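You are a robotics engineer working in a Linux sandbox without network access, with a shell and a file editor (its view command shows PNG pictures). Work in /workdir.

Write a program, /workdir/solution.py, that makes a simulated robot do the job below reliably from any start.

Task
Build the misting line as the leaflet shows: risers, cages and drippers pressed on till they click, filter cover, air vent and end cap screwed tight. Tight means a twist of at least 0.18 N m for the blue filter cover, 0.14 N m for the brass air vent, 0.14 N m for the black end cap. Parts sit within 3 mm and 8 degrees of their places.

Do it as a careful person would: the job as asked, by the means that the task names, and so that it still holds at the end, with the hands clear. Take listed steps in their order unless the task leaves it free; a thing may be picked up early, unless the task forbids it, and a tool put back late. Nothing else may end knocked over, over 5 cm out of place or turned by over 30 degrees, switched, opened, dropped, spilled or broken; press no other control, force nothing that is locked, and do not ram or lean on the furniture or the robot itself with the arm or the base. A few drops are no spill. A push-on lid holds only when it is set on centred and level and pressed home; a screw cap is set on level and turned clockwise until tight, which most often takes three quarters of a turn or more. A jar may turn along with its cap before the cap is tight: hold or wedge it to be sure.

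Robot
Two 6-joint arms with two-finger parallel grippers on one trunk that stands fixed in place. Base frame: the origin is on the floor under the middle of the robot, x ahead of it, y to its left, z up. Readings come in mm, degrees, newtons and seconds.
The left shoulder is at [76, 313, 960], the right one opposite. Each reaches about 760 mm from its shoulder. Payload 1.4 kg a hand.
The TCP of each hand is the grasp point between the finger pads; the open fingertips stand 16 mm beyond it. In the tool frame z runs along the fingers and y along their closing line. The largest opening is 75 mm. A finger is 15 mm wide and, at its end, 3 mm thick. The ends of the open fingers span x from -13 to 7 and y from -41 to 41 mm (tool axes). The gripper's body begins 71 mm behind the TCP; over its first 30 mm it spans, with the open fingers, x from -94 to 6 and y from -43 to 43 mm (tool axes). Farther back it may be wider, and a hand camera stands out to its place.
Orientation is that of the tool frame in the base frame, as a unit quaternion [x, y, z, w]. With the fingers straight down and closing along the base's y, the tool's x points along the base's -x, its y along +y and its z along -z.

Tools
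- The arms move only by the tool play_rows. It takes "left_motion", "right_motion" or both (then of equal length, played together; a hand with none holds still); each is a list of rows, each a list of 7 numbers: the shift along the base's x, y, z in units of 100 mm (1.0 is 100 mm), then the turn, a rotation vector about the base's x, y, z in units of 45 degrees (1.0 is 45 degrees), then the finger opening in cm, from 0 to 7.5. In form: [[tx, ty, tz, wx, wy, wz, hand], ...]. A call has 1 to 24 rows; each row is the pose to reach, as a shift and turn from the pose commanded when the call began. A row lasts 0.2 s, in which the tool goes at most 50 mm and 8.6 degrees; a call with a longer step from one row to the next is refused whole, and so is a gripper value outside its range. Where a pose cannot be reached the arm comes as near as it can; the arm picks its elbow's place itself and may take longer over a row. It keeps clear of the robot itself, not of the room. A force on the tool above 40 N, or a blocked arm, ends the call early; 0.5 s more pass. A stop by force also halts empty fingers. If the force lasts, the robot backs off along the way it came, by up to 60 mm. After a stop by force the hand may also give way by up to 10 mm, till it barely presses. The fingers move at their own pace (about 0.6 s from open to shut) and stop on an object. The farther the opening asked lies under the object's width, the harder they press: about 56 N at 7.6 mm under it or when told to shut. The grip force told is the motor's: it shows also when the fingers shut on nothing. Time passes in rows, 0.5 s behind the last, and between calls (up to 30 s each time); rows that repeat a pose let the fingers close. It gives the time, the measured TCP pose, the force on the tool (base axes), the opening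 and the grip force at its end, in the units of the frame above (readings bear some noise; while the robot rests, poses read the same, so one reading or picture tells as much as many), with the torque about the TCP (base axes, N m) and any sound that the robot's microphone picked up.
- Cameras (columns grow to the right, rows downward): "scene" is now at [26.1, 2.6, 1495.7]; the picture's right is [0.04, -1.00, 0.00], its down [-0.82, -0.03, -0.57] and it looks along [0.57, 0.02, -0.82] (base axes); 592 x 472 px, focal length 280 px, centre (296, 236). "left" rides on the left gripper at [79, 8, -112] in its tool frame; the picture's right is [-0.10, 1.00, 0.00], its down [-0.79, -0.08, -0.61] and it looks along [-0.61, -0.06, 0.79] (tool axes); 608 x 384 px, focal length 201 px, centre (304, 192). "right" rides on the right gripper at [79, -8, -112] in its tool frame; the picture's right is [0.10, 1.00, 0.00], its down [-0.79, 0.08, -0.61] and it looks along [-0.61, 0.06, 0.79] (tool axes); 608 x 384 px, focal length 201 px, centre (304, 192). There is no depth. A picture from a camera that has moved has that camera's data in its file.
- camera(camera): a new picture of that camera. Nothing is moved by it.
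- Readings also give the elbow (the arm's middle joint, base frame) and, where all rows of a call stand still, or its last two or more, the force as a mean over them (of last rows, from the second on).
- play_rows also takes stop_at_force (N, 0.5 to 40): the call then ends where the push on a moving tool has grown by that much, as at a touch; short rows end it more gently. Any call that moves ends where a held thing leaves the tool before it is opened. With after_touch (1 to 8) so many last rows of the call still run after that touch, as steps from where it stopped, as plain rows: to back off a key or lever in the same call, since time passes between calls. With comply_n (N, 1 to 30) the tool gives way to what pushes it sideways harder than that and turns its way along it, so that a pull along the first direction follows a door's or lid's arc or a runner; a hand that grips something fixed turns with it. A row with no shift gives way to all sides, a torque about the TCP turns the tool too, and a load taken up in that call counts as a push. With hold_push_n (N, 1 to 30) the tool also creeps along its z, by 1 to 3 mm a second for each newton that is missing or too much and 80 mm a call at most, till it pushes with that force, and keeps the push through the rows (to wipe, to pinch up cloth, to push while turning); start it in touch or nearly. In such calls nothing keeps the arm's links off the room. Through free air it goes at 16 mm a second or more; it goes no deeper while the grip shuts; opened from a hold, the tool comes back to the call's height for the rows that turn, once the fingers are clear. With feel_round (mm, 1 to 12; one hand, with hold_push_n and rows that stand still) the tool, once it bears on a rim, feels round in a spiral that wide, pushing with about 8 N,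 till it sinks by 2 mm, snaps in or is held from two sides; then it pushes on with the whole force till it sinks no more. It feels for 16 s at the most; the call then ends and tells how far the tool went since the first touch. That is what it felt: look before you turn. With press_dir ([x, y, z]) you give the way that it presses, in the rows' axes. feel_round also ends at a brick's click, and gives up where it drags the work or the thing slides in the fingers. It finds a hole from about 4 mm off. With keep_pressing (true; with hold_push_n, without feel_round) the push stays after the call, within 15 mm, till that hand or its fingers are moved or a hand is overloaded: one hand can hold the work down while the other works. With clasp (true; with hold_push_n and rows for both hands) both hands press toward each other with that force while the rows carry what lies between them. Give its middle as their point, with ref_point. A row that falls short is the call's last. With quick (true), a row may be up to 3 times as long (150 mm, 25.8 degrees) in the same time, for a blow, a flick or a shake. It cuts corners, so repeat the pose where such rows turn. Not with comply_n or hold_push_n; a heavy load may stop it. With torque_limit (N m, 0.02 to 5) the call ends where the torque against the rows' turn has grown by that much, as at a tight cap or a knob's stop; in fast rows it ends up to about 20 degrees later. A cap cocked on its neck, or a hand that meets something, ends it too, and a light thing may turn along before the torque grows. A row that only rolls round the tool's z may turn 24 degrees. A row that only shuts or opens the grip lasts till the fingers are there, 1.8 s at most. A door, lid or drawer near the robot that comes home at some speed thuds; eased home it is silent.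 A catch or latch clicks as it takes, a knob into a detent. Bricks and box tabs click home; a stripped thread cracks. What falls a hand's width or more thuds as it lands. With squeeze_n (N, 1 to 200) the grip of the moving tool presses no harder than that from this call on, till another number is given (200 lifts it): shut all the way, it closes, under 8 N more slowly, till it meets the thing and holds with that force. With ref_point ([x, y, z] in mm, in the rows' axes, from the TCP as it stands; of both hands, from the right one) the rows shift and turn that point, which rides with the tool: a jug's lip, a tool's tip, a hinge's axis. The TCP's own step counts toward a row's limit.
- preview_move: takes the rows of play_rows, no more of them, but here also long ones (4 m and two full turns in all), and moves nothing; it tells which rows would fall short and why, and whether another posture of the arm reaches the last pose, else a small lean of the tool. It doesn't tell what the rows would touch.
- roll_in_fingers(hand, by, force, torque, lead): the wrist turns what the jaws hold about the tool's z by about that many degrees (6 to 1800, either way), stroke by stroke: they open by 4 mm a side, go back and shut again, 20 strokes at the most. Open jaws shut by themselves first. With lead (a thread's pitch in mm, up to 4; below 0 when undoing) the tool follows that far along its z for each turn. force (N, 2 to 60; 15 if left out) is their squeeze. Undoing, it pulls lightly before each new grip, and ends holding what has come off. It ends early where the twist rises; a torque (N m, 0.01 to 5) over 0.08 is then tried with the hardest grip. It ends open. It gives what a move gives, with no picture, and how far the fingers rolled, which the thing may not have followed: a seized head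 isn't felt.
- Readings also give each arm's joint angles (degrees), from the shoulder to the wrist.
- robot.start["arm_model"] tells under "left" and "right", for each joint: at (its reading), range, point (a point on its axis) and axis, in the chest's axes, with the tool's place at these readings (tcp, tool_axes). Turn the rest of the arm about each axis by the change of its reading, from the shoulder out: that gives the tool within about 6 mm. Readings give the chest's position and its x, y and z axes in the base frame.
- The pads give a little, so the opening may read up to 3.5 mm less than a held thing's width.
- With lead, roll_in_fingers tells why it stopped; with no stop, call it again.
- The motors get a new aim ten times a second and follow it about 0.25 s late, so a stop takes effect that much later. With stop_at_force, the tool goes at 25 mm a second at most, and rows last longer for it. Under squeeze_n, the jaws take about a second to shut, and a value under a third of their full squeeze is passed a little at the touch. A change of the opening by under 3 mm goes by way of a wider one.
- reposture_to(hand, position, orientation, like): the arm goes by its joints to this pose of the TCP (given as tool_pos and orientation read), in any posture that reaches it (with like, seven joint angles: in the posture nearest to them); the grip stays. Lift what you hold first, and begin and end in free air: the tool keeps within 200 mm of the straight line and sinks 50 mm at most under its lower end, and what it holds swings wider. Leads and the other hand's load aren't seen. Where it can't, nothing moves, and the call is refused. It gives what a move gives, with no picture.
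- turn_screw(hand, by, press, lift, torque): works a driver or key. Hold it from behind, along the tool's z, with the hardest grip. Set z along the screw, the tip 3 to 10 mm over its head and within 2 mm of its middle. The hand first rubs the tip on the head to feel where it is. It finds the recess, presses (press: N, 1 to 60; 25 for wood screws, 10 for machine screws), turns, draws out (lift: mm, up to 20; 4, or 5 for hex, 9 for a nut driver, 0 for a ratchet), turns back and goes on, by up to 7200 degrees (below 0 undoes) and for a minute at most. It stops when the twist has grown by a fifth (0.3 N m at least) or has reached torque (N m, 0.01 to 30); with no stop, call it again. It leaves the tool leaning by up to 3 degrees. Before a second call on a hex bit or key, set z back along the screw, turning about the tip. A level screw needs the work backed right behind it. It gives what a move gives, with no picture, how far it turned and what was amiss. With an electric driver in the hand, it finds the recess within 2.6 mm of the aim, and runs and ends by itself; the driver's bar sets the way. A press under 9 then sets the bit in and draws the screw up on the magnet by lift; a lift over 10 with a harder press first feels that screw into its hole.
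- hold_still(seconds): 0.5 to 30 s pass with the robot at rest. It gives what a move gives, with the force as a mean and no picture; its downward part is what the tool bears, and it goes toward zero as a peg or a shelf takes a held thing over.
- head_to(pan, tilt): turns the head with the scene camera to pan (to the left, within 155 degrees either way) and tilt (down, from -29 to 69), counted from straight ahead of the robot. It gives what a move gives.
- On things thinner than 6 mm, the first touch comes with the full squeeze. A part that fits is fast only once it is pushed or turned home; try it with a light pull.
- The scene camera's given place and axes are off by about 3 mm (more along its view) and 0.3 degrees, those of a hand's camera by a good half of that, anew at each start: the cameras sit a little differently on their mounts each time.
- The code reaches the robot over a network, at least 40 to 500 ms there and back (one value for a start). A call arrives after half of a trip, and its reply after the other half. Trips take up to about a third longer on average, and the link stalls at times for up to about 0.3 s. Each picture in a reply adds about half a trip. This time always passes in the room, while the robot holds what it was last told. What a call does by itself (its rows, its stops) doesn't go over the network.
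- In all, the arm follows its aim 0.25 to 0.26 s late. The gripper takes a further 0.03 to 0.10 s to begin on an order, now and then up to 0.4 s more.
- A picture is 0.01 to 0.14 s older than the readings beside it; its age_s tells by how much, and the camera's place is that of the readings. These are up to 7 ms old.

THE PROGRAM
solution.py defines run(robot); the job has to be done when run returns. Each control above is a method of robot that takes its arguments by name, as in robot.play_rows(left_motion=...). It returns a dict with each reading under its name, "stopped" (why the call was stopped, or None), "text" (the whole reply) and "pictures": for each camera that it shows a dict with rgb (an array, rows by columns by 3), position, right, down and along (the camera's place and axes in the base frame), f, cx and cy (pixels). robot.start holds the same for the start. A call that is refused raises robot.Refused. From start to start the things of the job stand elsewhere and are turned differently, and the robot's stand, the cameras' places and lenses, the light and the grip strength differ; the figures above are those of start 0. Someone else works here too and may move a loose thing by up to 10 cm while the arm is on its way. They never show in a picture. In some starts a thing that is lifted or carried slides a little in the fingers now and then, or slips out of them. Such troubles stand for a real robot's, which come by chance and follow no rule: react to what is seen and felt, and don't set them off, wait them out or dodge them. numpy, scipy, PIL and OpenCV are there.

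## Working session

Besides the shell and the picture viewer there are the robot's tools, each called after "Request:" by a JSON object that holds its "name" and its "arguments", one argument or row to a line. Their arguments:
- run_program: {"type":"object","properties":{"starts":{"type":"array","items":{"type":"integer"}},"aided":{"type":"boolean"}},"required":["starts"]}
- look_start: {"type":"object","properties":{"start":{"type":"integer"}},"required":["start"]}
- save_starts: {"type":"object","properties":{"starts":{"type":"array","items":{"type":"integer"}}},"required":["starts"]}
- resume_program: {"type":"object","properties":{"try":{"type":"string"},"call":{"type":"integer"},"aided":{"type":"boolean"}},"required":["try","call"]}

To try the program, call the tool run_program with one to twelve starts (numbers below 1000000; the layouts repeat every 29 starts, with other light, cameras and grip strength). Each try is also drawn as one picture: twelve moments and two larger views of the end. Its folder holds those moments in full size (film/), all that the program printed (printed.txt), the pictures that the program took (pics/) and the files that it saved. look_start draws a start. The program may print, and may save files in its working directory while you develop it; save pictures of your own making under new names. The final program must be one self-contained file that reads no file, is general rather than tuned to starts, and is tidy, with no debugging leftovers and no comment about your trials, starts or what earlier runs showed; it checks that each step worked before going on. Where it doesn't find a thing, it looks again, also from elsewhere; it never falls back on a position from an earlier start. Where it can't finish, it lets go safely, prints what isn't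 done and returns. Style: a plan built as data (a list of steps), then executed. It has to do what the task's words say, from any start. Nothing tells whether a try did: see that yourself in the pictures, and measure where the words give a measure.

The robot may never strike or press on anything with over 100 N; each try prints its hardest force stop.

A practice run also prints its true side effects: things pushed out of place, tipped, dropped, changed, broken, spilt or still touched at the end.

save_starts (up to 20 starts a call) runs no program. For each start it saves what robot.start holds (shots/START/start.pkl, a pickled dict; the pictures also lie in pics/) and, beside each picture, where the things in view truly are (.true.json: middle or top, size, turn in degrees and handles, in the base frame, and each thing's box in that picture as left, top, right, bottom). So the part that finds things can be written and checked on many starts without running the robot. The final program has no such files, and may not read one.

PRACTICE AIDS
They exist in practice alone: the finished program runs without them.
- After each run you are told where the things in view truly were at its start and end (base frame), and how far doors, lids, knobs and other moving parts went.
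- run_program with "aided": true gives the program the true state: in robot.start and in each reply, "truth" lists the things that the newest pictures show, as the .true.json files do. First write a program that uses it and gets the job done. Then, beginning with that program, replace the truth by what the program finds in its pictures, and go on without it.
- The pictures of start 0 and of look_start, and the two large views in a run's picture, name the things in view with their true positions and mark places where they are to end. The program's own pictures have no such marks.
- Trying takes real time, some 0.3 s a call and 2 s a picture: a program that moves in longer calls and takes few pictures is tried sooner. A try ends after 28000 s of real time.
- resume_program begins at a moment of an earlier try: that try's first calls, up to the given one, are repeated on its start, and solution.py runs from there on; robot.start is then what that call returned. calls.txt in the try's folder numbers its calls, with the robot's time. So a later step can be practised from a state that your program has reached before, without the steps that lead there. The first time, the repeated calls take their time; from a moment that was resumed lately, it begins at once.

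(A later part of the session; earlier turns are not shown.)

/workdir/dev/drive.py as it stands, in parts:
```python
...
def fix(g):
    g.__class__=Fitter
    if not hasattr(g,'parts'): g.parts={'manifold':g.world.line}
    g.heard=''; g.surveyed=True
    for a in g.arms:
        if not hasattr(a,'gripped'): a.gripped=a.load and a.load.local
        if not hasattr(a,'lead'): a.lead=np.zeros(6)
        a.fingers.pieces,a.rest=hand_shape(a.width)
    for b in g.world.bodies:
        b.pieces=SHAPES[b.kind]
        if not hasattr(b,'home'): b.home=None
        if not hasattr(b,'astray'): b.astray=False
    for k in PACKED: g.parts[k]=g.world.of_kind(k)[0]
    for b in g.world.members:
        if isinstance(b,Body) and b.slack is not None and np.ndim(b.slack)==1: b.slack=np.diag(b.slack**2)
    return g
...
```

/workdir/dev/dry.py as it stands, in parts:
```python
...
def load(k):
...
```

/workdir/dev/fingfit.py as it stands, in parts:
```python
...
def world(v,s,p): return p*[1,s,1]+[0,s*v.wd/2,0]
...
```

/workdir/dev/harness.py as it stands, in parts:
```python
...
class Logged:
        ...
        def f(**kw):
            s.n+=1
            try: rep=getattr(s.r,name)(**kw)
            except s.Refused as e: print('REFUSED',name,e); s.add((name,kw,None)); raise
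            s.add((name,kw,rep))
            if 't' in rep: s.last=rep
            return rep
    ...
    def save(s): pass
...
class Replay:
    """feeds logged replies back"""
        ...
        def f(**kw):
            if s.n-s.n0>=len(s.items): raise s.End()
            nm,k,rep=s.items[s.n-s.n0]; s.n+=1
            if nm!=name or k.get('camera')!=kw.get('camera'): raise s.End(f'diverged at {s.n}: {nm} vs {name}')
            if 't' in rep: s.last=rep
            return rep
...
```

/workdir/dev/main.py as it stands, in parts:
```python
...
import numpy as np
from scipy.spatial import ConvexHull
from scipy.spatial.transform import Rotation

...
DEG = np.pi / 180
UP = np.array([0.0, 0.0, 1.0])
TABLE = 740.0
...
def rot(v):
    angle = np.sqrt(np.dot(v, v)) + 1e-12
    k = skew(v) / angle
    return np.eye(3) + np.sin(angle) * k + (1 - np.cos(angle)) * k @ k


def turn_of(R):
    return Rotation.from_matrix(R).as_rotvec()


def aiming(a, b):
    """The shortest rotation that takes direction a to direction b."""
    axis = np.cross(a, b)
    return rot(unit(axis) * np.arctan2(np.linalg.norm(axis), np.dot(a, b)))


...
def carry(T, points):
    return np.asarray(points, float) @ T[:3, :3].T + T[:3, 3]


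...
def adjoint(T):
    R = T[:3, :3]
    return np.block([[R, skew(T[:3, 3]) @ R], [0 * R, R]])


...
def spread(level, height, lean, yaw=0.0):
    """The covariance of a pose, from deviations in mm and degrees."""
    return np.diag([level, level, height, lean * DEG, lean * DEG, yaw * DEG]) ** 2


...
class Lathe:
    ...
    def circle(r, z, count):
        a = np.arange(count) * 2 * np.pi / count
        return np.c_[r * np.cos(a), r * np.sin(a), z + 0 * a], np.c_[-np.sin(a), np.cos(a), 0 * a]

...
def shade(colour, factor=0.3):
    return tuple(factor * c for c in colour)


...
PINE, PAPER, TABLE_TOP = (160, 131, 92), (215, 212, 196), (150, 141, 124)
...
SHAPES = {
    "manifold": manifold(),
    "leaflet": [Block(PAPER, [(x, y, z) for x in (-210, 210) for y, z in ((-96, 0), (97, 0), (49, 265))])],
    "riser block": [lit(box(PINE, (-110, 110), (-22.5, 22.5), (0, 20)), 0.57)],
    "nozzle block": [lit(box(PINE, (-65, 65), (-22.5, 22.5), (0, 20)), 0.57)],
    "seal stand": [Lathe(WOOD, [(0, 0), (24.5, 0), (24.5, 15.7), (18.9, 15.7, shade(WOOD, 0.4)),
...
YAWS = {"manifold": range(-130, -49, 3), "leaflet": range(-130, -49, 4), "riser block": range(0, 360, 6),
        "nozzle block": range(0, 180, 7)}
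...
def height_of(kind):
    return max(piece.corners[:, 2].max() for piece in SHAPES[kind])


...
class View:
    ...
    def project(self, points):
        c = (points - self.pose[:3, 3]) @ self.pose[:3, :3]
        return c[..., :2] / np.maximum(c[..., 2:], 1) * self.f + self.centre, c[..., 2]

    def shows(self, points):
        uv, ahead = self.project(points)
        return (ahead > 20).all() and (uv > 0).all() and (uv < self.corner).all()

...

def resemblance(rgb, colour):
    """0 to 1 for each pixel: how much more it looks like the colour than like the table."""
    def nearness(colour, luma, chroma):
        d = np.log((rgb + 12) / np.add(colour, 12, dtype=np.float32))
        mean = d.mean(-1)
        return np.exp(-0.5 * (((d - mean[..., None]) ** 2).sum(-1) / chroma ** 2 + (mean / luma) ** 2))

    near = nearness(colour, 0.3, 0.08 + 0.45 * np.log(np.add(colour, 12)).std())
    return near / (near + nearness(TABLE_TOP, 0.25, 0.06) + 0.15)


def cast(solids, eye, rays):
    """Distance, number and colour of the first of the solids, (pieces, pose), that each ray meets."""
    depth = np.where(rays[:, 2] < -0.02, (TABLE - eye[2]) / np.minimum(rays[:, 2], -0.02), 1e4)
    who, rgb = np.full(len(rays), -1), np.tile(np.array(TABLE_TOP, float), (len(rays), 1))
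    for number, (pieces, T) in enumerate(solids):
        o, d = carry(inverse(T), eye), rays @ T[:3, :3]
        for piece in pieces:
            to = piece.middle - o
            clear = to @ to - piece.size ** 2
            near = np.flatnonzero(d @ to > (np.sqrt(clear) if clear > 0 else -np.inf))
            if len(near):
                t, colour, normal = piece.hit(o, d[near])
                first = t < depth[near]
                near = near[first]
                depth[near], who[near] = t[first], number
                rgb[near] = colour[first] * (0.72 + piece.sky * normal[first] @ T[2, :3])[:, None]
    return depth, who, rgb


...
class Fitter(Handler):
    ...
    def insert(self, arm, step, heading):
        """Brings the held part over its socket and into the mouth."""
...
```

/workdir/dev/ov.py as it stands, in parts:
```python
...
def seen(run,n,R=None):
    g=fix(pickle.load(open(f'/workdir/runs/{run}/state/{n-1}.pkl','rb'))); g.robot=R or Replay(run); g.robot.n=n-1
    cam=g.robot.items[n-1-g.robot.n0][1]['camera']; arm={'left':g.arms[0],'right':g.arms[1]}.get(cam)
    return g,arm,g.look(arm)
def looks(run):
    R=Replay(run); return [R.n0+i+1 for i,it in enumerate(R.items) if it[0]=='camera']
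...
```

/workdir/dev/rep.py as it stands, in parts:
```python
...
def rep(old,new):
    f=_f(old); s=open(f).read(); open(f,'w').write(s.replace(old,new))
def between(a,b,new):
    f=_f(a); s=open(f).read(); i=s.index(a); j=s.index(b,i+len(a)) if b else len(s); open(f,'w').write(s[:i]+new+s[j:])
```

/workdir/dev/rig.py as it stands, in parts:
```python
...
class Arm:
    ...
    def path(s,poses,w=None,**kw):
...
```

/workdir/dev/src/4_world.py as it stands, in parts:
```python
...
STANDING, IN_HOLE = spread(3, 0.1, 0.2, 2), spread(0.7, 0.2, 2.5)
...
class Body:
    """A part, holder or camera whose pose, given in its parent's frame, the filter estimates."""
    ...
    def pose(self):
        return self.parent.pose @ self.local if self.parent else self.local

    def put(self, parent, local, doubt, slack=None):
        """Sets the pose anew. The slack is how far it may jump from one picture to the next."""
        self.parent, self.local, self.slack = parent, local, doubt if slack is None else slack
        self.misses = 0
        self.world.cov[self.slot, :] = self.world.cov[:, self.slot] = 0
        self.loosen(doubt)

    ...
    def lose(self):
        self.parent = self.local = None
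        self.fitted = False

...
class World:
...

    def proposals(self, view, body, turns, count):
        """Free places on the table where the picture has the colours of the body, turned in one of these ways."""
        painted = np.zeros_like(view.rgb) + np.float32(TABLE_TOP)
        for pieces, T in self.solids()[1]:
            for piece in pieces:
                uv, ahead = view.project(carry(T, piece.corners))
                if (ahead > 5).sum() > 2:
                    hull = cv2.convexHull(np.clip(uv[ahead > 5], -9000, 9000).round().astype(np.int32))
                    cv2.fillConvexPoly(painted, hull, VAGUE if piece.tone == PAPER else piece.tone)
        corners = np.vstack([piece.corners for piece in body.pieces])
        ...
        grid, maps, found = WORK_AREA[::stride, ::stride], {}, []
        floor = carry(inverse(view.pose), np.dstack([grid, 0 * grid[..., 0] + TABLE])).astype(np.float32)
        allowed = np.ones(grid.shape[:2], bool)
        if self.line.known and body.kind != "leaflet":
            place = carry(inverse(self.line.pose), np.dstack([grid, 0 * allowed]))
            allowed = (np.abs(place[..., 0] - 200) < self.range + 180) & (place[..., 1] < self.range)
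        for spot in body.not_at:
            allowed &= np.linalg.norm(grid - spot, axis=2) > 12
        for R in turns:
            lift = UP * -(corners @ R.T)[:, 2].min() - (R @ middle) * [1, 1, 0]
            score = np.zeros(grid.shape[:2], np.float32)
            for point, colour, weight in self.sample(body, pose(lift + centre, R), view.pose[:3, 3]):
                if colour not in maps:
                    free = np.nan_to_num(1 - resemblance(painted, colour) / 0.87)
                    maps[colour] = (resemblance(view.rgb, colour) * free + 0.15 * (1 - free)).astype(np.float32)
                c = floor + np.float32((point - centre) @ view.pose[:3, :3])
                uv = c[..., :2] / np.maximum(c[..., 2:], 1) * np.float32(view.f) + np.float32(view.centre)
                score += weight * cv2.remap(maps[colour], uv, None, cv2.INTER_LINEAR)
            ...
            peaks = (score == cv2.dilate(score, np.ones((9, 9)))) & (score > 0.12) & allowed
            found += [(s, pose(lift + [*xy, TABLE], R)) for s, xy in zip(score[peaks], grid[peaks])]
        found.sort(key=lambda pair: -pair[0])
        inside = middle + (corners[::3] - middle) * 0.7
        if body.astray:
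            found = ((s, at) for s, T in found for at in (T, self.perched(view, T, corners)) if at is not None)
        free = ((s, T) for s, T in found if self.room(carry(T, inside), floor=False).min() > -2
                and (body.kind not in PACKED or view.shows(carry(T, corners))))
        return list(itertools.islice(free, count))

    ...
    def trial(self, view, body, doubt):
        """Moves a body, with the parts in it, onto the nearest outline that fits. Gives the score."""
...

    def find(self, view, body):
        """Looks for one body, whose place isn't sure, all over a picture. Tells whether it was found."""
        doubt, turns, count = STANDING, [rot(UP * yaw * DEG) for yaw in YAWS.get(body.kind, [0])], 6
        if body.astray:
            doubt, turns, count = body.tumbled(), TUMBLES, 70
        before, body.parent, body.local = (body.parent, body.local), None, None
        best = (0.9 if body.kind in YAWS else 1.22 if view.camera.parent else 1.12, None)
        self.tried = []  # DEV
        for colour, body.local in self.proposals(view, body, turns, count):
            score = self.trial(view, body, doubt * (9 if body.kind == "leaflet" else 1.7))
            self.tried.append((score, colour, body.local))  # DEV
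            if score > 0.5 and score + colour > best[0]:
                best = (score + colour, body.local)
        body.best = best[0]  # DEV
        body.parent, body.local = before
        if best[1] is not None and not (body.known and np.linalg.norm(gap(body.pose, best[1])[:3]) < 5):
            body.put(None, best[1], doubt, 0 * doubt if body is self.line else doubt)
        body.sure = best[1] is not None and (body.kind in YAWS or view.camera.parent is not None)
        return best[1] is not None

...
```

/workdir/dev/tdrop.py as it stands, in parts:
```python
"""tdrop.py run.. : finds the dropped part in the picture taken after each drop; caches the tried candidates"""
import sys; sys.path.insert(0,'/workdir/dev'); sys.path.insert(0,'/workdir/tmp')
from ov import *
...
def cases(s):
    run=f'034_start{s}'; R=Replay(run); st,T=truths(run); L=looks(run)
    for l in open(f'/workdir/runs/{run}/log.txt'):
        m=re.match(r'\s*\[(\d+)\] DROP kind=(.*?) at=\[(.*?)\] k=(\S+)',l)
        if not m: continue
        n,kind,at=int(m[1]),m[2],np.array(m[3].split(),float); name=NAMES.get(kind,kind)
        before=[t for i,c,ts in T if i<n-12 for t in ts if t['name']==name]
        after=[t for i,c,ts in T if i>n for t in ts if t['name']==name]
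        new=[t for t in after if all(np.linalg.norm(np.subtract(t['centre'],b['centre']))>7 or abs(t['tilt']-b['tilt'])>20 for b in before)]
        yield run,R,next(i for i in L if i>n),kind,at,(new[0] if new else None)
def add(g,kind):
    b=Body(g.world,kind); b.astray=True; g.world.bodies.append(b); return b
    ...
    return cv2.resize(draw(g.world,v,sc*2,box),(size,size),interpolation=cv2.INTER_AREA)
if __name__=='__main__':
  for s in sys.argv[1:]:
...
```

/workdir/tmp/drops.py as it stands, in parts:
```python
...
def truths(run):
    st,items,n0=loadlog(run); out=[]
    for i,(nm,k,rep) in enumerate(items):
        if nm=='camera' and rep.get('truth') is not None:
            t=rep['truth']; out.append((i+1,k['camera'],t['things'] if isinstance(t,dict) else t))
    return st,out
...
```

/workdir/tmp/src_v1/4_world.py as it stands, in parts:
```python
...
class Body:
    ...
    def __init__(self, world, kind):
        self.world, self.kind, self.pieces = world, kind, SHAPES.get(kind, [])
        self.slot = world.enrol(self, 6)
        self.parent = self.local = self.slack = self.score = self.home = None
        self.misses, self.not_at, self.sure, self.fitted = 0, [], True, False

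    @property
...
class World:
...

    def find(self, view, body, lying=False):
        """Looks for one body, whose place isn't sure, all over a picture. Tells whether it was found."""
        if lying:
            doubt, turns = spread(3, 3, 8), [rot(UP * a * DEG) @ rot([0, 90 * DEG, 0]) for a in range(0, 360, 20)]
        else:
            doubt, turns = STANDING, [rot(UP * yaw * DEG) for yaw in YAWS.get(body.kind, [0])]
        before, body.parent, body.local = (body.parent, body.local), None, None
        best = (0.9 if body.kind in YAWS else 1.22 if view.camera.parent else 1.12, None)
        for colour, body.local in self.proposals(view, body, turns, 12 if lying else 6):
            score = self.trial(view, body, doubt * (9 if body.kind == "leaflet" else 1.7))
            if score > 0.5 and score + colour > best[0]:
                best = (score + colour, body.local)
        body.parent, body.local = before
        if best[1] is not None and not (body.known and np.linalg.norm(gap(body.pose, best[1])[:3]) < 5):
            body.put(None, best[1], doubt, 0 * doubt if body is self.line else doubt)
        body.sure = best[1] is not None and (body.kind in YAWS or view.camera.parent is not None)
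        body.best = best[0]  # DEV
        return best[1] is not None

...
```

View /workdir/tmp/a.png

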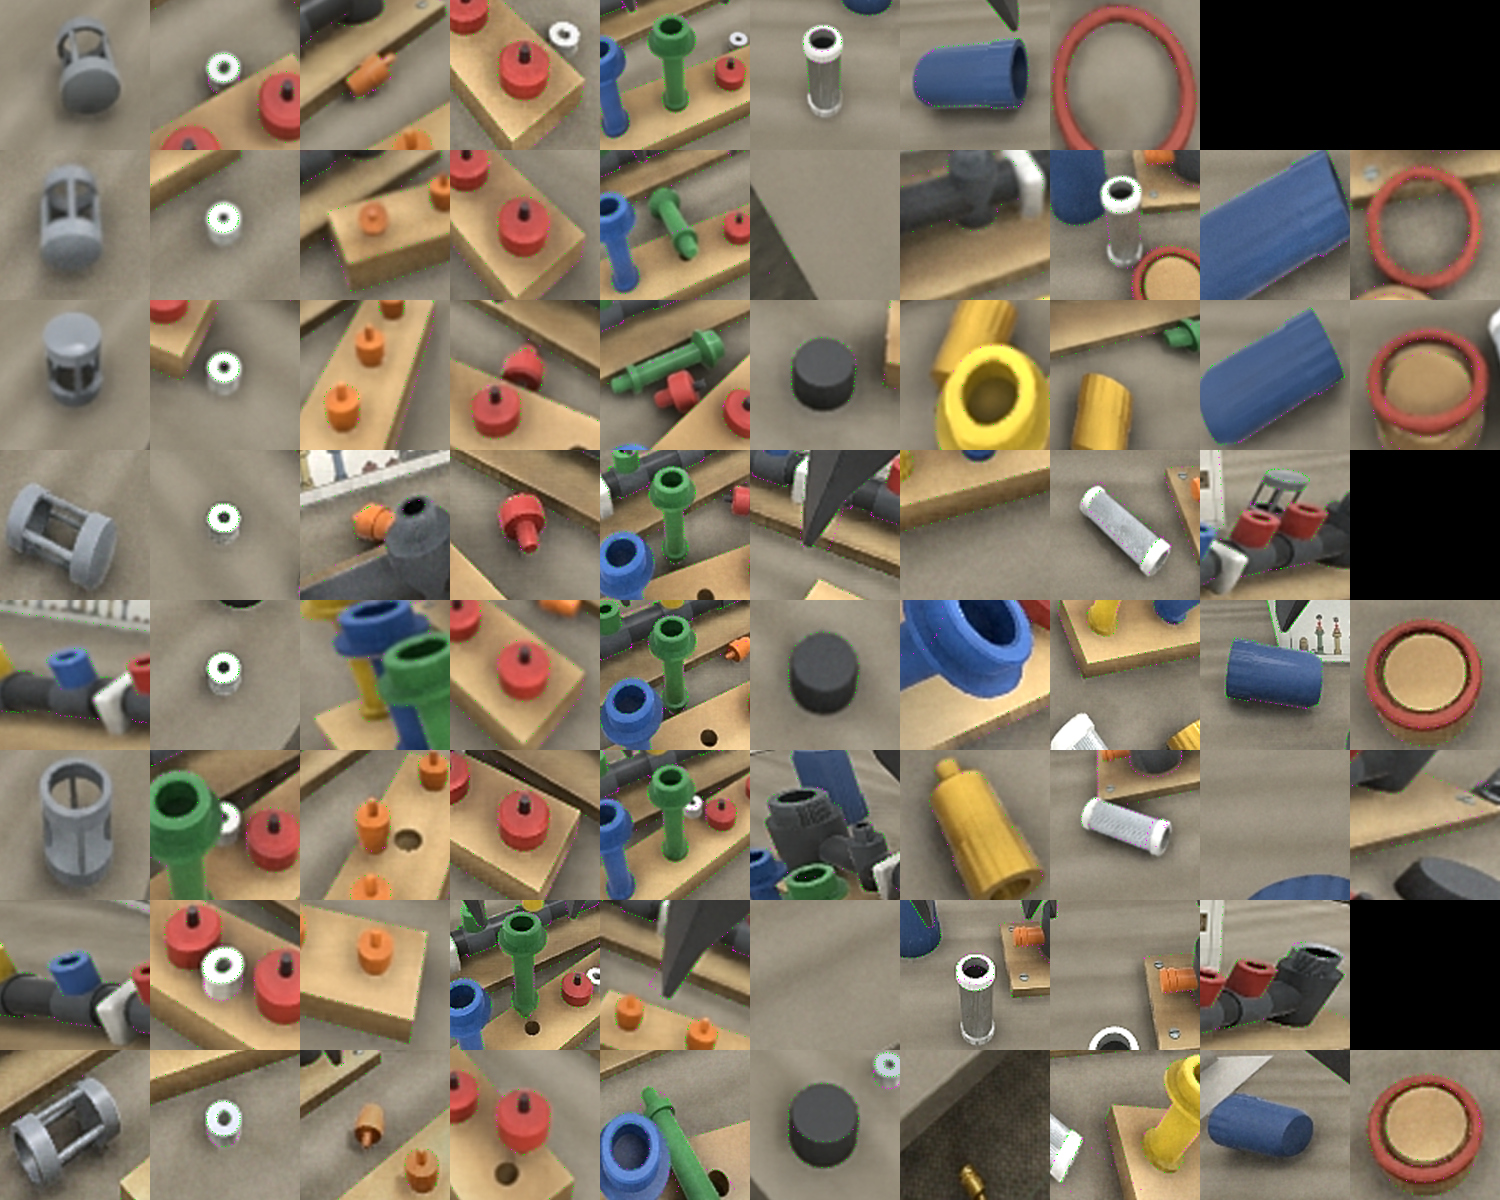

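```bash
cd /workdir/dev; cp ../tmp/src_v1/4_world.py src/4_world.py; python3 - <<'P'
from rep import rep, between
rep('from scipy.spatial import ConvexHull\n','from scipy.optimize import minimize\nfrom scipy.spatial import ConvexHull\n')
between('''def resemblance(rgb, colour):''','''def cast(''','''def nearness(rgb, colour, luma=0.3, chroma=None):
    """0 to 1 for each pixel: how near it is to the colour."""
    colour = np.log(np.add(colour, 12, dtype=np.float32))
    d = np.log(rgb + 12) - colour
    mean, chroma = d.mean(-1), chroma or 0.08 + 0.45 * colour.std(-1)
    return np.exp(-0.5 * (((d - mean[..., None]) ** 2).sum(-1) / chroma ** 2 + (mean / luma) ** 2))


def resemblance(rgb, colour):
    """0 to 1 for each pixel: how much more it looks like the colour than like the table."""
    near = nearness(rgb, colour)
    return near / (near + nearness(rgb, TABLE_TOP, 0.25, 0.06) + 0.15)


''')
between('''    def find(self, view, body, lying=False):
''','''        before, body.parent''','''    def find(self, view, body):
        """Looks for one upright body, whose place isn't sure, all over a picture. Tells whether it was found."""
''')
rep('self.proposals(view, body, turns, 12 if lying else 6):','self.proposals(view, body):')
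rep('self.trial(view, body, doubt * (9 if','self.trial(view, body, STANDING * (9 if')
rep('body.put(None, best[1], doubt, 0 * doubt if body is self.line else doubt)','body.put(None, best[1], STANDING, STANDING * (body is not self.line))')
rep('''    def proposals(self, view, body, turns, count):
        """Free places on the table where the picture has the colours of the body, turned in one of these ways."""''','''    def proposals(self, view, body):
        """The best few free places on the table where the picture has the colours of the body."""''')
rep('''        for R in turns:
            lift =''','''        for R in (rot(UP * yaw * DEG) for yaw in YAWS.get(body.kind, [0])):
            lift =''')
rep('itertools.islice(free, count)','itertools.islice(free, 6)')
rep('''        self.misses, self.not_at, self.sure, self.fitted = 0, [], True, False
''','''        self.misses, self.not_at, self.sure, self.fitted, self.fell_at = 0, [], True, False, None
''')
open('src/4a_fallen.py','w').write('''# ---------------------------------------------------------------- parts that have fallen

AXES = [aiming(UP, [np.sqrt(1 - z * z) * np.cos(2.4 * n), np.sqrt(1 - z * z) * np.sin(2.4 * n), z])
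        for n, z in enumerate(np.linspace(0.99, -0.99, 60))]


class Patch:
    """Some pixels of a picture, with how well the model explains them while a part is missing from it."""

    def __init__(self, world, view, part, low, high, stride):
        low, high = np.clip([low, high], 0, view.corner).astype(int)
        uv = np.mgrid[low[0]:high[0] + 1:stride, low[1]:high[1] + 1:stride].T
        self.part, self.shape, self.eye = part, uv.shape[:2], view.pose[:3, 3]
        self.rays, self.rgb = view.rays(uv.reshape(-1, 2)), view.rgb[uv[..., 1], uv[..., 0]].reshape(-1, 3)
        self.depth, who, colour = cast(world.solids()[1], self.eye, self.rays)
        self.explained = np.nan_to_num(np.where(who < 0, nearness(self.rgb, TABLE_TOP, 0.45, 0.07),
                                                nearness(self.rgb, colour, 0.45)), nan=1)
        tones = np.unique(np.vstack([piece.colours for piece in part.pieces]), axis=0)
        self.alike = np.max([nearness(self.rgb, 0.85 * tone) for tone in tones if tone.max() > 57], axis=0)
        self.area = (stride / view.f) ** 2 * (self.rays @ view.pose[:3, 2]) ** 3    # of a pixel, at distance 1

    def gain(self, T):
        """The area that the part would explain better at this pose, and the area that it would show."""
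        depth, who, colour = cast([(self.part.pieces, T)], self.eye, self.rays)
        shown = (who == 0) & (depth < self.depth + 3)
        area = self.area[shown] * np.sum((carry(T, self.part.pieces[0].middle) - self.eye) ** 2)
        return np.array([area @ (nearness(self.rgb[shown], colour[shown], 0.4) - self.explained[shown]), area.sum()])


def traces(world, view, part):
    """Places on the table where a picture shows something unexplained of about the part's colour and size."""
    patch, size = Patch(world, view, part, (0, 0), view.corner, 2 if view.camera.parent else 1), bulk(part.kind)
    points = patch.eye + patch.rays * np.minimum(patch.depth, (TABLE + 10 - patch.eye[2]) / np.minimum(patch.rays[:, 2], -0.01))[:, None]
    weight = np.maximum(patch.alike - patch.explained - 0.15, 0) * patch.area * patch.depth ** 2 * (points[:, 2] < TABLE + 30)
    edges = np.arange(330, 830, 4), np.arange(-450, 451, 4)
    amount = cv2.GaussianBlur(np.histogram2d(*points[:, :2].T, edges, weights=weight)[0], (0, 0), size / 8)
    amount *= 2 * np.pi / 64
    peaks = np.argwhere((amount == cv2.dilate(amount, np.ones((9, 9)))) & (amount > 0.04))
    return [(amount[i, j], np.array([edges[0][i] + 2, edges[1][j] + 2, TABLE + 10])) for i, j in peaks]


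def bulk(kind):
    return np.sqrt(sum(np.abs(piece.dz @ (piece.r[1:] + piece.r[:-1])) for piece in SHAPES[kind]))


def locate(world, views, part, spot):
    """The pose near a spot at which a part best explains several pictures together, and how well it does."""
    half, patches = height_of(part.kind) / 2, []
    for view in views:
        uv, ahead = view.project(spot)
        reach = (half + 32) * view.f / ahead
        patches.append(Patch(world, view, part, uv - reach, uv + reach, max(int(reach / 28), 1)))

    def placed(x):
        return pose(x[:3], rot(x[3:] / 40)) @ pose(-UP * half)

    def loss(x):
        return -sum(patch.gain(placed(x))[0] for patch in patches)

    def climb(x, width, count):
        simplex = x + width * np.vstack([np.zeros(6), np.eye(6)])
        return minimize(loss, x, method="Nelder-Mead", options={"initial_simplex": simplex, "maxfev": count}).x

    near = spot + np.mgrid[-24:25:3, -24:25:3, -6:55:3].reshape(3, -1).T
    votes = 0
    for view, patch in zip(views, patches):
        weight = np.maximum(patch.alike - patch.explained, 0)
        rays, weight = patch.rays[weight > 0.2], weight[weight > 0.2] * patch.area[weight > 0.2]
        to = near - patch.eye
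        far = (to ** 2).sum(1)
        votes = votes + np.sqrt(np.exp(((to @ rays.T) ** 2 - far[:, None]) / (half + 5) ** 2 / 2) @ weight * far)
    middle = near[np.argmax(votes)]
    starts = sorted((np.r_[middle, 40 * turn_of(R)] for R in AXES), key=loss)[:8]
    best = min((climb(x, 5, 50) for x in starts), key=loss)
    flipped = np.r_[best[:3], 40 * turn_of(rot(best[3:] / 40) @ np.diag([1, -1, -1]))]
    best = min((climb(climb(x, 4, 80), 1.5, 80) for x in (best, flipped)), key=loss)
    gain, area = sum(patch.gain(placed(best)) for patch in patches)
    return placed(best), gain / (area + 1), area / len(views) / bulk(part.kind) ** 2


''')
P
cat > build.sh <<'P'
#!/bin/bash
cd /workdir/dev; cat $(LC_ALL=C ls src/[0-9]*.py) > main.py
P
LC_ALL=C ls src; ./build.sh; sed -i "s/if not hasattr(b,'astray'): b.astray=False/if not hasattr(b,'fell_at'): b.fell_at=None/" drive.py
cat > tloc.py <<'P'
"""tloc.py starts : multi-view location of the dropped parts from the final lookouts"""
import sys; sys.path.insert(0,'/workdir/dev'); sys.path.insert(0,'/workdir/tmp')
from tdrop import *
def shot(w,v,b,T,size=100):
    h=height_of(b.kind)/2; c,a=v.project(carry(T,UP*h)); r=max((h+14),30)*v.f/a; sc=size/2/r
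    M=np.array([[sc,0,size/2-sc*c[0]],[0,sc,size/2-sc*c[1]]]); im=cv2.warpAffine(np.clip(v.rgb,0,255).astype(np.uint8),M,(size,size),flags=cv2.INTER_CUBIC)
    if T is not None:
        g=np.mgrid[:size,:size].T.reshape(-1,2); m=(cast([(b.pieces,T)],v.pose[:3,3],v.rays((g-M[:,2])/sc))[1]==0).reshape(size,size).astype(np.uint8)
        im[(cv2.dilate(m,np.ones((3,3)))-m)>0]=(0,255,255)
        p=v.project(carry(T,[[0,0,2*h]]))[0][0]*sc+M[:,2]; cv2.circle(im,tuple(int(x) for x in p),2,(255,0,255),-1)
    return np.ascontiguousarray(im[::-1,::-1])
if __name__=='__main__':
 kinds=os.environ.get('KINDS','').split(',')
 for s in sys.argv[1:]:
    run=f'034_start{s}'; R=Replay(run); L=looks(run); st,T=truths(run)
    hs=[i for i in L if R.items[i-1][1]['camera']=='scene'][-3:]; V=[]
    for n in [i for i in L if i>=hs[0]]:
        g,arm,v=seen(run,n,R); sol=g.world.solids(); V.append((g,v,arm))
    ims=[]
    for _,_,n,kind,at,t in cases(s):
        if kinds!=[''] and kind not in kinds: continue
        found=[]
        for g,v,arm in V:
            b=Body(g.world,kind); t0=time.time(); found+= [(a,p,arm is None) for a,p in traces(g.world,v,b)]
        ref=np.array(t['centre']) if t else np.r_[at[:2],750]
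        near=[f for f in found if np.linalg.norm((f[1]-ref)[:2])<(35 if t else 60)]
        far=sorted([f for f in found if np.linalg.norm((f[1]-ref)[:2])>(45 if t else 70)],key=lambda f:-f[0])
        txt=f"{s} {kind:11s} {'t%d z%d'%(t['tilt'],t['centre'][2]-740) if t else '?':9s} hits {len(near)}({sum(f[2] for f in near)}) {max([f[0] for f in near],default=0):.2f} false {len(far)} "+' '.join(f'{f[0]:.2f}@{f[1][0]:.0f},{f[1][1]:.0f}' for f in far[:2])
        if near:
            spot=max(near,key=lambda f:f[0])[1]
            vs=sorted([(g,v) for g,v,arm in V if arm and v.shows(spot+np.array([[25,25,0],[-25,-25,0],[25,-25,0],[-25,25,0]]))],key=lambda p:np.linalg.norm(p[1].pose[:3,3]-spot))[:3]
            if len(vs)>1:
                class W:
                    def __init__(s): s.i=0
                    def solids(s): s.i+=1; return vs[s.i-1][0].world.solids()
                t0=time.time(); P,q,ar=locate(W(),[v for g,v in vs],b,spot); m=carry(P,UP*height_of(kind)/2)
                txt+=f" | {time.time()-t0:.1f}s q{q:.2f} a{ar:.2f} t{np.degrees(np.arccos(P[2,2])):.0f} z{m[2]-740:.0f}"+(f" e{np.linalg.norm(m-t['centre']):.0f}" if t else '')
                im=np.hstack([shot(g.world,v,b,P) for g,v in vs[:2]]); cv2.putText(im,f'{s} {kind}',(2,10),0,.4,(255,255,0)); ims.append(im)
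        print(txt,flush=True)
    pickle.dump(ims,open(f'/workdir/tmp/td{s}.pkl','wb'))
P
cat > ../tmp/tdsheet.py <<'P'
import numpy as np,pickle,sys; from PIL import Image
ims=[i for s in sys.argv[1:] for i in pickle.load(open(f'/workdir/tmp/td{s}.pkl','rb'))]
while len(ims)%7: ims.append(0*ims[0])
Image.fromarray(np.vstack([np.hstack(ims[i:i+7]) for i in range(0,len(ims),7)])).save('/workdir/tmp/a.png')
P
time ./par.sh tloc.py 0 1 3 6; python3 ../tmp/tdsheet.py 0 1 3 6
```

```text
1_geometry.py
2_kit.py
3_vision.py
4_world.py
4a_fallen.py
5_arm.py
6_rig.py
7_handling.py
8_job.py
0 cage        t90 z15   hits 5(3) 0.62 false 112 0.46@620,-448 0.45@628,-448
0 spinner     t180 z5   hits 13(3) 0.61 false 259 0.78@420,-256 0.78@404,-240 | 0.9s q0.49 a2.46 t174 z5 e8
0 nozzle      t80 z9    hits 11(3) 0.36 false 8 0.11@476,0 0.10@476,0 | 1.9s q0.62 a1.02 t80 z6 e8
0 dripper     ?         hits 8(3) 0.23 false 33 0.19@392,-228 0.13@656,-256 | 2.0s q0.50 a1.13 t5 z23
0 green riser ?         hits 9(3) 0.35 false 15 0.35@596,-448 0.32@608,-448 | 2.4s q0.31 a0.03 t34 z-40
0 screen      ?         hits 8(5) 0.39 false 129 0.53@408,-248 0.52@412,-248 | 2.4s q0.19 a0.14 t110 z-20
0 cover       t93 z27   hits 4(3) 0.56 false 3 0.44@688,448 0.39@684,448 | 2.6s q0.71 a0.76 t86 z11 e21
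0 seal        t180 z2   hits 15(10) 0.39 false 24 0.76@472,-4 0.70@472,-4 | 1.1s q0.52 a5.18 t64 z-16 e30
3 cage        t90 z15   hits 8(3) 0.74 false 126 0.73@444,-112 0.68@440,-112
3 spinner     t0 z5     hits 8(3) 0.61 false 337 0.96@612,300 0.83@540,448 | 0.8s q0.67 a2.50 t2 z5 e7
3 nozzle      t90 z8    hits 7(3) 0.25 false 20 0.34@384,156 0.30@384,152 | 1.4s q0.58 a0.53 t89 z4 e11
3 dripper     t90 z12   hits 12(3) 0.31 false 34 0.35@440,-104 0.34@436,-128 | 3.0s q0.60 a1.18 t86 z12 e8
3 green riser t0 z44    hits 4(2) 0.31 false 11 0.31@600,16 0.28@608,156 | 4.9s q0.16 a0.81 t105 z12 e39
3 end cap     ?         hits 7(3) 0.37 false 25 0.22@412,-188 0.21@524,-308 | 2.1s q0.63 a1.74 t4 z8
3 vent        ?         hits 0(0) 0.00 false 4 0.12@380,156 0.08@380,152
3 screen      t90 z12   hits 8(3) 0.73 false 138 0.56@408,-188 0.54@408,-188 | 2.4s q0.42 a2.92 t90 z10 e9
3 seal        ?         hits 27(8) 0.54 false 42 1.38@556,-16 0.92@564,-24 | 1.5s q0.44 a4.94 t103 z-4
1 cage        t90 z15   hits 5(3) 0.71 false 107 0.63@472,-56 0.58@632,-448
1 spinner     ?         hits 8(3) 0.58 false 321 0.75@620,-448 0.74@400,-168 | 1.1s q0.60 a2.55 t2 z5
1 nozzle      t39 z28   hits 10(3) 0.37 false 22 0.46@516,204 0.40@516,204 | 2.0s q0.70 a0.92 t40 z27 e2
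1 dripper     ?         hits 17(6) 0.36 false 46 0.20@596,-276 0.18@552,380 | 2.0s q0.13 a0.58 t58 z-4
1 green riser t109 z25  hits 12(2) 0.16 false 12 0.35@604,-432 0.32@608,-436 | 3.5s q0.45 a0.79 t109 z22 e5
1 end cap     ?         hits 0(0) 0.00 false 47 0.40@472,-56 0.37@472,-56
1 vent        ?         hits 0(0) 0.00 false 12 0.16@512,208 0.15@512,204
1 screen      t0 z35    hits 6(2) 0.12 false 158 0.55@400,-164 0.54@400,-160 | 1.8s q0.20 a2.06 t14 z35 e9
1 cover       ?         hits 0(0) 0.00 false 7 0.65@580,448 0.59@576,448
1 seal        t15 z9    hits 24(7) 0.51 false 43 0.70@480,-16 0.67@480,-8 | 2.2s q0.60 a4.14 t81 z-14 e29
6 cage        t180 z21  hits 5(3) 0.76 false 130 0.80@552,-108 0.69@548,-108
6 spinner     t0 z25    hits 11(3) 0.57 false 289 0.90@544,248 0.89@544,248 | 1.0s q0.48 a0.54 t15 z-1 e41
6 nozzle      t0 z34    hits 10(3) 0.26 false 18 0.34@452,112 0.32@452,108 | 1.3s q0.62 a1.01 t4 z34 e2
6 dripper     ?         hits 12(3) 0.26 false 50 0.32@544,-100 0.32@548,-100 | 2.5s q0.51 a1.11 t2 z24
6 green riser ?         hits 8(3) 0.23 false 19 0.34@604,-440 0.34@600,-432 | 3.4s q0.30 a0.73 t108 z17
6 end cap     ?         hits 11(3) 0.32 false 39 0.18@524,224 0.17@384,-256 | 2.4s q0.58 a1.80 t6 z7
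6 vent        t93 z13   hits 9(3) 0.13 false 6 0.08@524,-128 0.07@516,-160 | 2.6s q0.44 a1.02 t92 z9 e6
6 screen      t90 z12   hits 8(3) 0.75 false 134 0.53@620,-448 0.49@384,-192 | 1.6s q0.37 a2.31 t68 z-1 e15
6 cover       t93 z27   hits 4(3) 0.52 false 5 0.36@620,400 0.36@620,412 | 3.6s q0.69 a0.73 t94 z26 e2
6 seal        t180 z2   hits 22(11) 0.54 false 47 0.62@552,-20 0.58@544,-24 | 1.7s q0.50 a5.18 t92 z-19 e30
real	1m6.494s
user	2m2.440s
sys	0m2.524s
```

View /workdir/tmp/a.png

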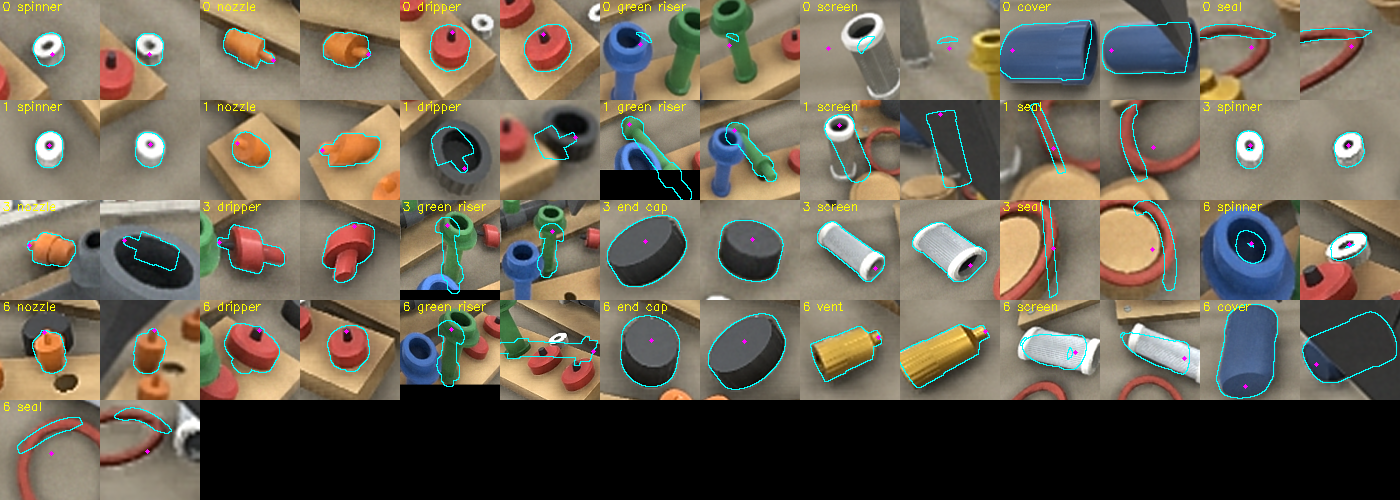

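```bash
cd /workdir/dev; cat > src/4a_fallen.py <<'P'
# ---------------------------------------------------------------- parts that have fallen

AXES = [aiming(UP, [np.sqrt(1 - z * z) * np.cos(2.4 * n), np.sqrt(1 - z * z) * np.sin(2.4 * n), z])
        for n, z in enumerate(np.linspace(0.999, -0.999, 70))]
OVER = np.diag([1.0, -1.0, -1.0])


def side_view(kind):
    """The area of a part as seen from the side, and the height of that area's middle."""
    areas = np.concatenate([np.maximum(p.dz, 0) * (p.r[1:] + p.r[:-1]) for p in SHAPES[kind]])
    return areas.sum(), np.average(np.concatenate([p.z[:-1] + p.dz / 2 for p in SHAPES[kind]]), weights=areas)


class Patch:
    """Some pixels of a picture, with how well the model explains them while a part is missing from it."""

    def __init__(self, view, part, low, high, stride):
        low, high = np.clip([low, high], 0, view.corner).astype(int)
        uv = np.mgrid[low[0]:high[0] + 1:stride, low[1]:high[1] + 1:stride].reshape(2, -1).T
        self.part, self.eye, self.rays, self.rgb = part, view.pose[:3, 3], view.rays(uv), view.rgb[uv[:, 1], uv[:, 0]]
        self.depth, who, colour = cast(view.solids, self.eye, self.rays)
        self.explained = np.where(who < 0, nearness(self.rgb, TABLE_TOP, 0.45, 0.07), nearness(self.rgb, colour, 0.45))
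        self.explained = np.nan_to_num(self.explained, nan=1)
        self.angle = (stride / view.f) ** 2 * (self.rays @ view.pose[:3, 2]) ** 3       # solid angle of each pixel
        alike = nearness(self.rgb, shade(part.pieces[0].tone, 0.85), 0.4)
        self.evidence = np.maximum(alike - self.explained - 0.15, 0) * self.angle

    @classmethod
    def around(cls, view, part, point, radius):
        uv, ahead = view.project(point)
        reach = radius * view.f / ahead
        return cls(view, part, uv - reach, uv + reach, max(int(reach / 25), 1))

    def votes(self, points, radius):
        """For each point, the width of what looks like the part around it."""
        some, to = self.evidence > 0, points - self.eye
        far = (to ** 2).sum(1)
        return np.sqrt(np.exp(((to @ self.rays[some].T) ** 2 - far[:, None]) / radius ** 2) @ self.evidence[some] * far)

    def gain(self, T):
        """The area that the part would explain better at this pose, and the area that it would show."""
        depth, who, colour = cast([(self.part.pieces, T)], self.eye, self.rays)
        shown = (who == 0) & (depth < self.depth + 3)
        area = self.angle[shown] * np.sum((carry(T, UP * height_of(self.part.kind) / 2) - self.eye) ** 2)
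        return np.array([area @ (nearness(self.rgb[shown], colour[shown], 0.4) - self.explained[shown]), area.sum()])


def traces(view, part):
    """Places, the likeliest first, where a picture shows something unexplained of a fallen part's colour and size."""
    patch, area = Patch(view, part, (0, 0), view.corner, 2 if view.camera.parent else 1), side_view(part.kind)[0]
    points = patch.eye + patch.rays * np.minimum(patch.depth, 2000)[:, None]
    edges = np.arange(330, 830, 4), np.arange(-470, 471, 4)
    amount = np.histogram2d(*points[:, :2].T, edges, weights=patch.evidence * patch.depth ** 2 * (points[:, 2] < 800))[0]
    amount = cv2.GaussianBlur(amount, (0, 0), np.sqrt(area) / 8) / 10
    found = []
    for i, j in np.argwhere((amount == cv2.dilate(amount, np.ones((13, 13)))) & (amount > 0.07)):
        spot = np.array([edges[0][i] + 2, edges[1][j] + 2, TABLE])
        spot += (patch.eye - spot) * 12 / (patch.eye[2] - TABLE)
        away = np.linalg.norm(spot[:2] - part.fell_at[:2])
        if away < 330:
            found.append((min(amount[i, j], 0.4) / (1 + (away / 130) ** 2), spot))
    part.dbg = found  # DEV
    return [spot for _, spot in sorted(found, key=lambda pair: -pair[0])]


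def locate(views, part, spot):
    """The pose near a spot at which a part best explains several pictures together, or None if it explains little."""
    area, centre = side_view(part.kind)
    corners = np.vstack([piece.corners for piece in part.pieces]) - UP * centre
    size = np.linalg.norm(corners, axis=1).max()
    near = np.mgrid[-42:43:3, -42:43:3, 2:70:3].reshape(3, -1).T + [*spot[:2], TABLE]
    votes = sum(Patch.around(view, part, spot, size + 50).votes(near, 1.3 * size) for view in views)
    middle = near[np.argmax(votes)]
    patches = [Patch.around(view, part, middle, size + 18) for view in views]

    def placed(x):
        return pose(x[:3], rot(x[3:] / size)) @ pose(-UP * centre)

    def loss(x):
        sunk = max(TABLE - 1 - x[2] - (corners @ rot(x[3:] / size)[2]).min(), 0)
        return 0.05 * area * sunk - sum(patch.gain(placed(x))[0] for patch in patches)

    def climb(x, width, count):
        simplex = x + width * np.vstack([np.zeros(6), np.eye(6)])
        return minimize(loss, x, method="Nelder-Mead", options={"initial_simplex": simplex, "maxfev": count}).x

    starts = [np.r_[middle, size * turn_of(R)] for R in AXES]
    for R in AXES:
        level = np.abs(near[:, 2] - TABLE + (corners @ R[2]).min()) < 2
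        starts.append(np.r_[near[np.argmax(votes * level)], size * turn_of(R)])
    if part.home and part.home[0].known:
        starts.append(np.r_[carry(part.home[0].pose @ part.home[1], UP * centre), 0, 0, 0])
    best = min((climb(x, 2 + size / 8, 60) for x in sorted(starts, key=loss)[:10]), key=loss)
    over = np.r_[best[:3], size * turn_of(rot(best[3:] / size) @ OVER)]
    best = min((climb(climb(x, 1 + size / 10, 90), 1.2, 90) for x in (best, over)), key=loss)
    gain, shown = sum(patch.gain(placed(best)) for patch in patches)
    part.dbg = placed(best), gain / (shown + 1), shown / len(views) / area, gain / sum(p.evidence.sum() * np.sum((middle - p.eye) ** 2) + 1 for p in patches)  # DEV
    return placed(best) if gain > 0.28 * shown > 0.28 * 0.4 * area * len(views) else None


P
python3 - <<'P'
from rep import rep, between
# world
rep('''        self.misses, self.not_at, self.sure, self.fitted, self.fell_at = 0, [], True, False, None
''','''        self.misses, self.not_at, self.sure, self.fitted = 0, [], True, False
        self.tumbled, self.fell_at = False, None    # it lies or leans; it is missing since it fell there
''')
rep('''        self.misses = 0
        self.world.cov[self.slot, :]''','''        self.misses, self.tumbled, self.fell_at = 0, False, None
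        self.world.cov[self.slot, :]''')
rep('''    def missed(self):
''','''    def lay(self, T):
        """Sets the pose of a loose part that may stand, lean or lie."""
        if self.kind in REVERSIBLE and T[2, 2] < 0:
            T = T @ pose(UP * height_of(self.kind), OVER)
        if T[2, 2] > np.cos(10 * DEG):
            on_table = T[2, 3] < TABLE + 3
            self.put(None, pose([*T[:2, 3], TABLE if on_table else T[2, 3]]), STANDING + spread(0, not on_table, 0))
        else:
            at_middle = adjoint(pose(UP * height_of(self.kind) / 2))
            doubt = at_middle @ spread(1.2, 1.2, 3) @ at_middle.T
            self.put(None, T, doubt, 4 * doubt)
            self.tumbled = True
        self.sure = True

    def footing(self):
        """The pose that a grasp goes by: a part that stands counts as upright."""
        return self.pose if self.tumbled else pose(self.pose[:3, 3])

    def corners(self, T=None):
        return carry(self.pose if T is None else T, np.vstack([piece.corners for piece in self.pieces]))

    def missed(self):
''')
rep('''    def lose(self):
''','''    def lose(self):
        if self.held or self.tumbled:
            self.fell_at = self.pose[:3, 3]
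''')
rep('''        self.cov, view.pose = (cov + cov.T) / 2, view.camera.pose
''','''        self.cov, view.pose, view.solids = (cov + cov.T) / 2, view.camera.pose, self.solids()[1]
''')
rep('''        self.slopes = {}

''','''        self.slopes, self.solids = {}, []

''')
rep('''        corners = np.vstack([piece.corners for piece in body.pieces])
        size, middle''','''        corners = body.corners(np.eye(4))
        size, middle''')
rep('OVER = np.diag([1.0, -1.0, -1.0])\n','')
rep('''TABLE = 740.0
''','''OVER = np.diag([1.0, -1.0, -1.0])       # upside down
TABLE = 740.0
''')
rep('''    corners = np.vstack([piece.corners for piece in part.pieces]) - UP * centre
''','''    corners = part.corners(pose(-UP * centre))
''')
rep('''YAWS = {"manifold"''','''REVERSIBLE = ("seal", "screen", "spinner")
YAWS = {"manifold"''')
rep('''            points += [carry(self.load.local, piece.corners) for piece in self.load.pieces]
''','''            points.append(self.load.corners(self.load.local))
''')
rep('''        tops = [carry(body.pose, piece.corners)[:, 2].max() for body in world.bodies for piece in body.pieces
''','''        tops = [body.corners()[:, 2].max() for body in world.bodies
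''')
P
grep -n "def look_at" -A 32 src/6_rig.py; cat src/7_handling.py | sed -n 60,192p | grep -n "DEV" | head -3
```

```text
166:    def look_at(self, arm, point, distance):
167-        target = self.viewpoint(arm, point, distance)
168-        if target is not None:
169-            self.clear_for(arm)
170-            self.travel(arm, target)
171-            self.recognise(self.look(arm))
172-
173-    def recognise(self, view):
174-        """Looks for all bodies that are missing or in doubt; those that are seen not to be there are given up."""
175-        world = self.world
176-        loose = [body for body in world.bodies if not (body.fitted or body.held or body is world.line and body.known)
177-                 and (body.kind not in PACKED or any(part.parent is body for part in world.bodies))]
178-        for body in loose:
179-            if body.known and body.misses > body.sure and not (body.parent and body.parent.misses):
180-                body.not_at = [] if body.sure else body.not_at[-3:] + [body.pose[:2, 3]]
181-                body.lose()
182-            elif view.camera.parent and (body.score or 0) > 0.5:
183-                body.sure = True
184-        for body in loose:
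185-            if body.home:
186-                if body.local is None and body.home[0].known and not world.find_at_home(view, body):
187-                    world.find(view, body)
188-            elif not body.known or body.missed() or not (body.sure or body.parent):
189-                world.find(view, body)
190-
191-    def survey(self):
192-        """Finds the kit with the head's camera, then measures it, and the arms, with the hands' cameras."""
193-        world = self.world
194-        for arm in self.arms:
195-            self.park(arm)
196-        for pan, tilt in HEAD_POSES:
197-            self.turn_head(pan, tilt)
198-            self.recognise(self.look())
68:        note('hover', part=part, moved=part.pose[:3, 3] - planned if part.known else None)  # DEV
75:        note('around', part=part, off=gap(arm.pose, target())[:3])  # DEV
80:        note('rest', off=gap(arm.pose, target())[:3], elbow=arm.q[2] / DEG)  # DEV
```

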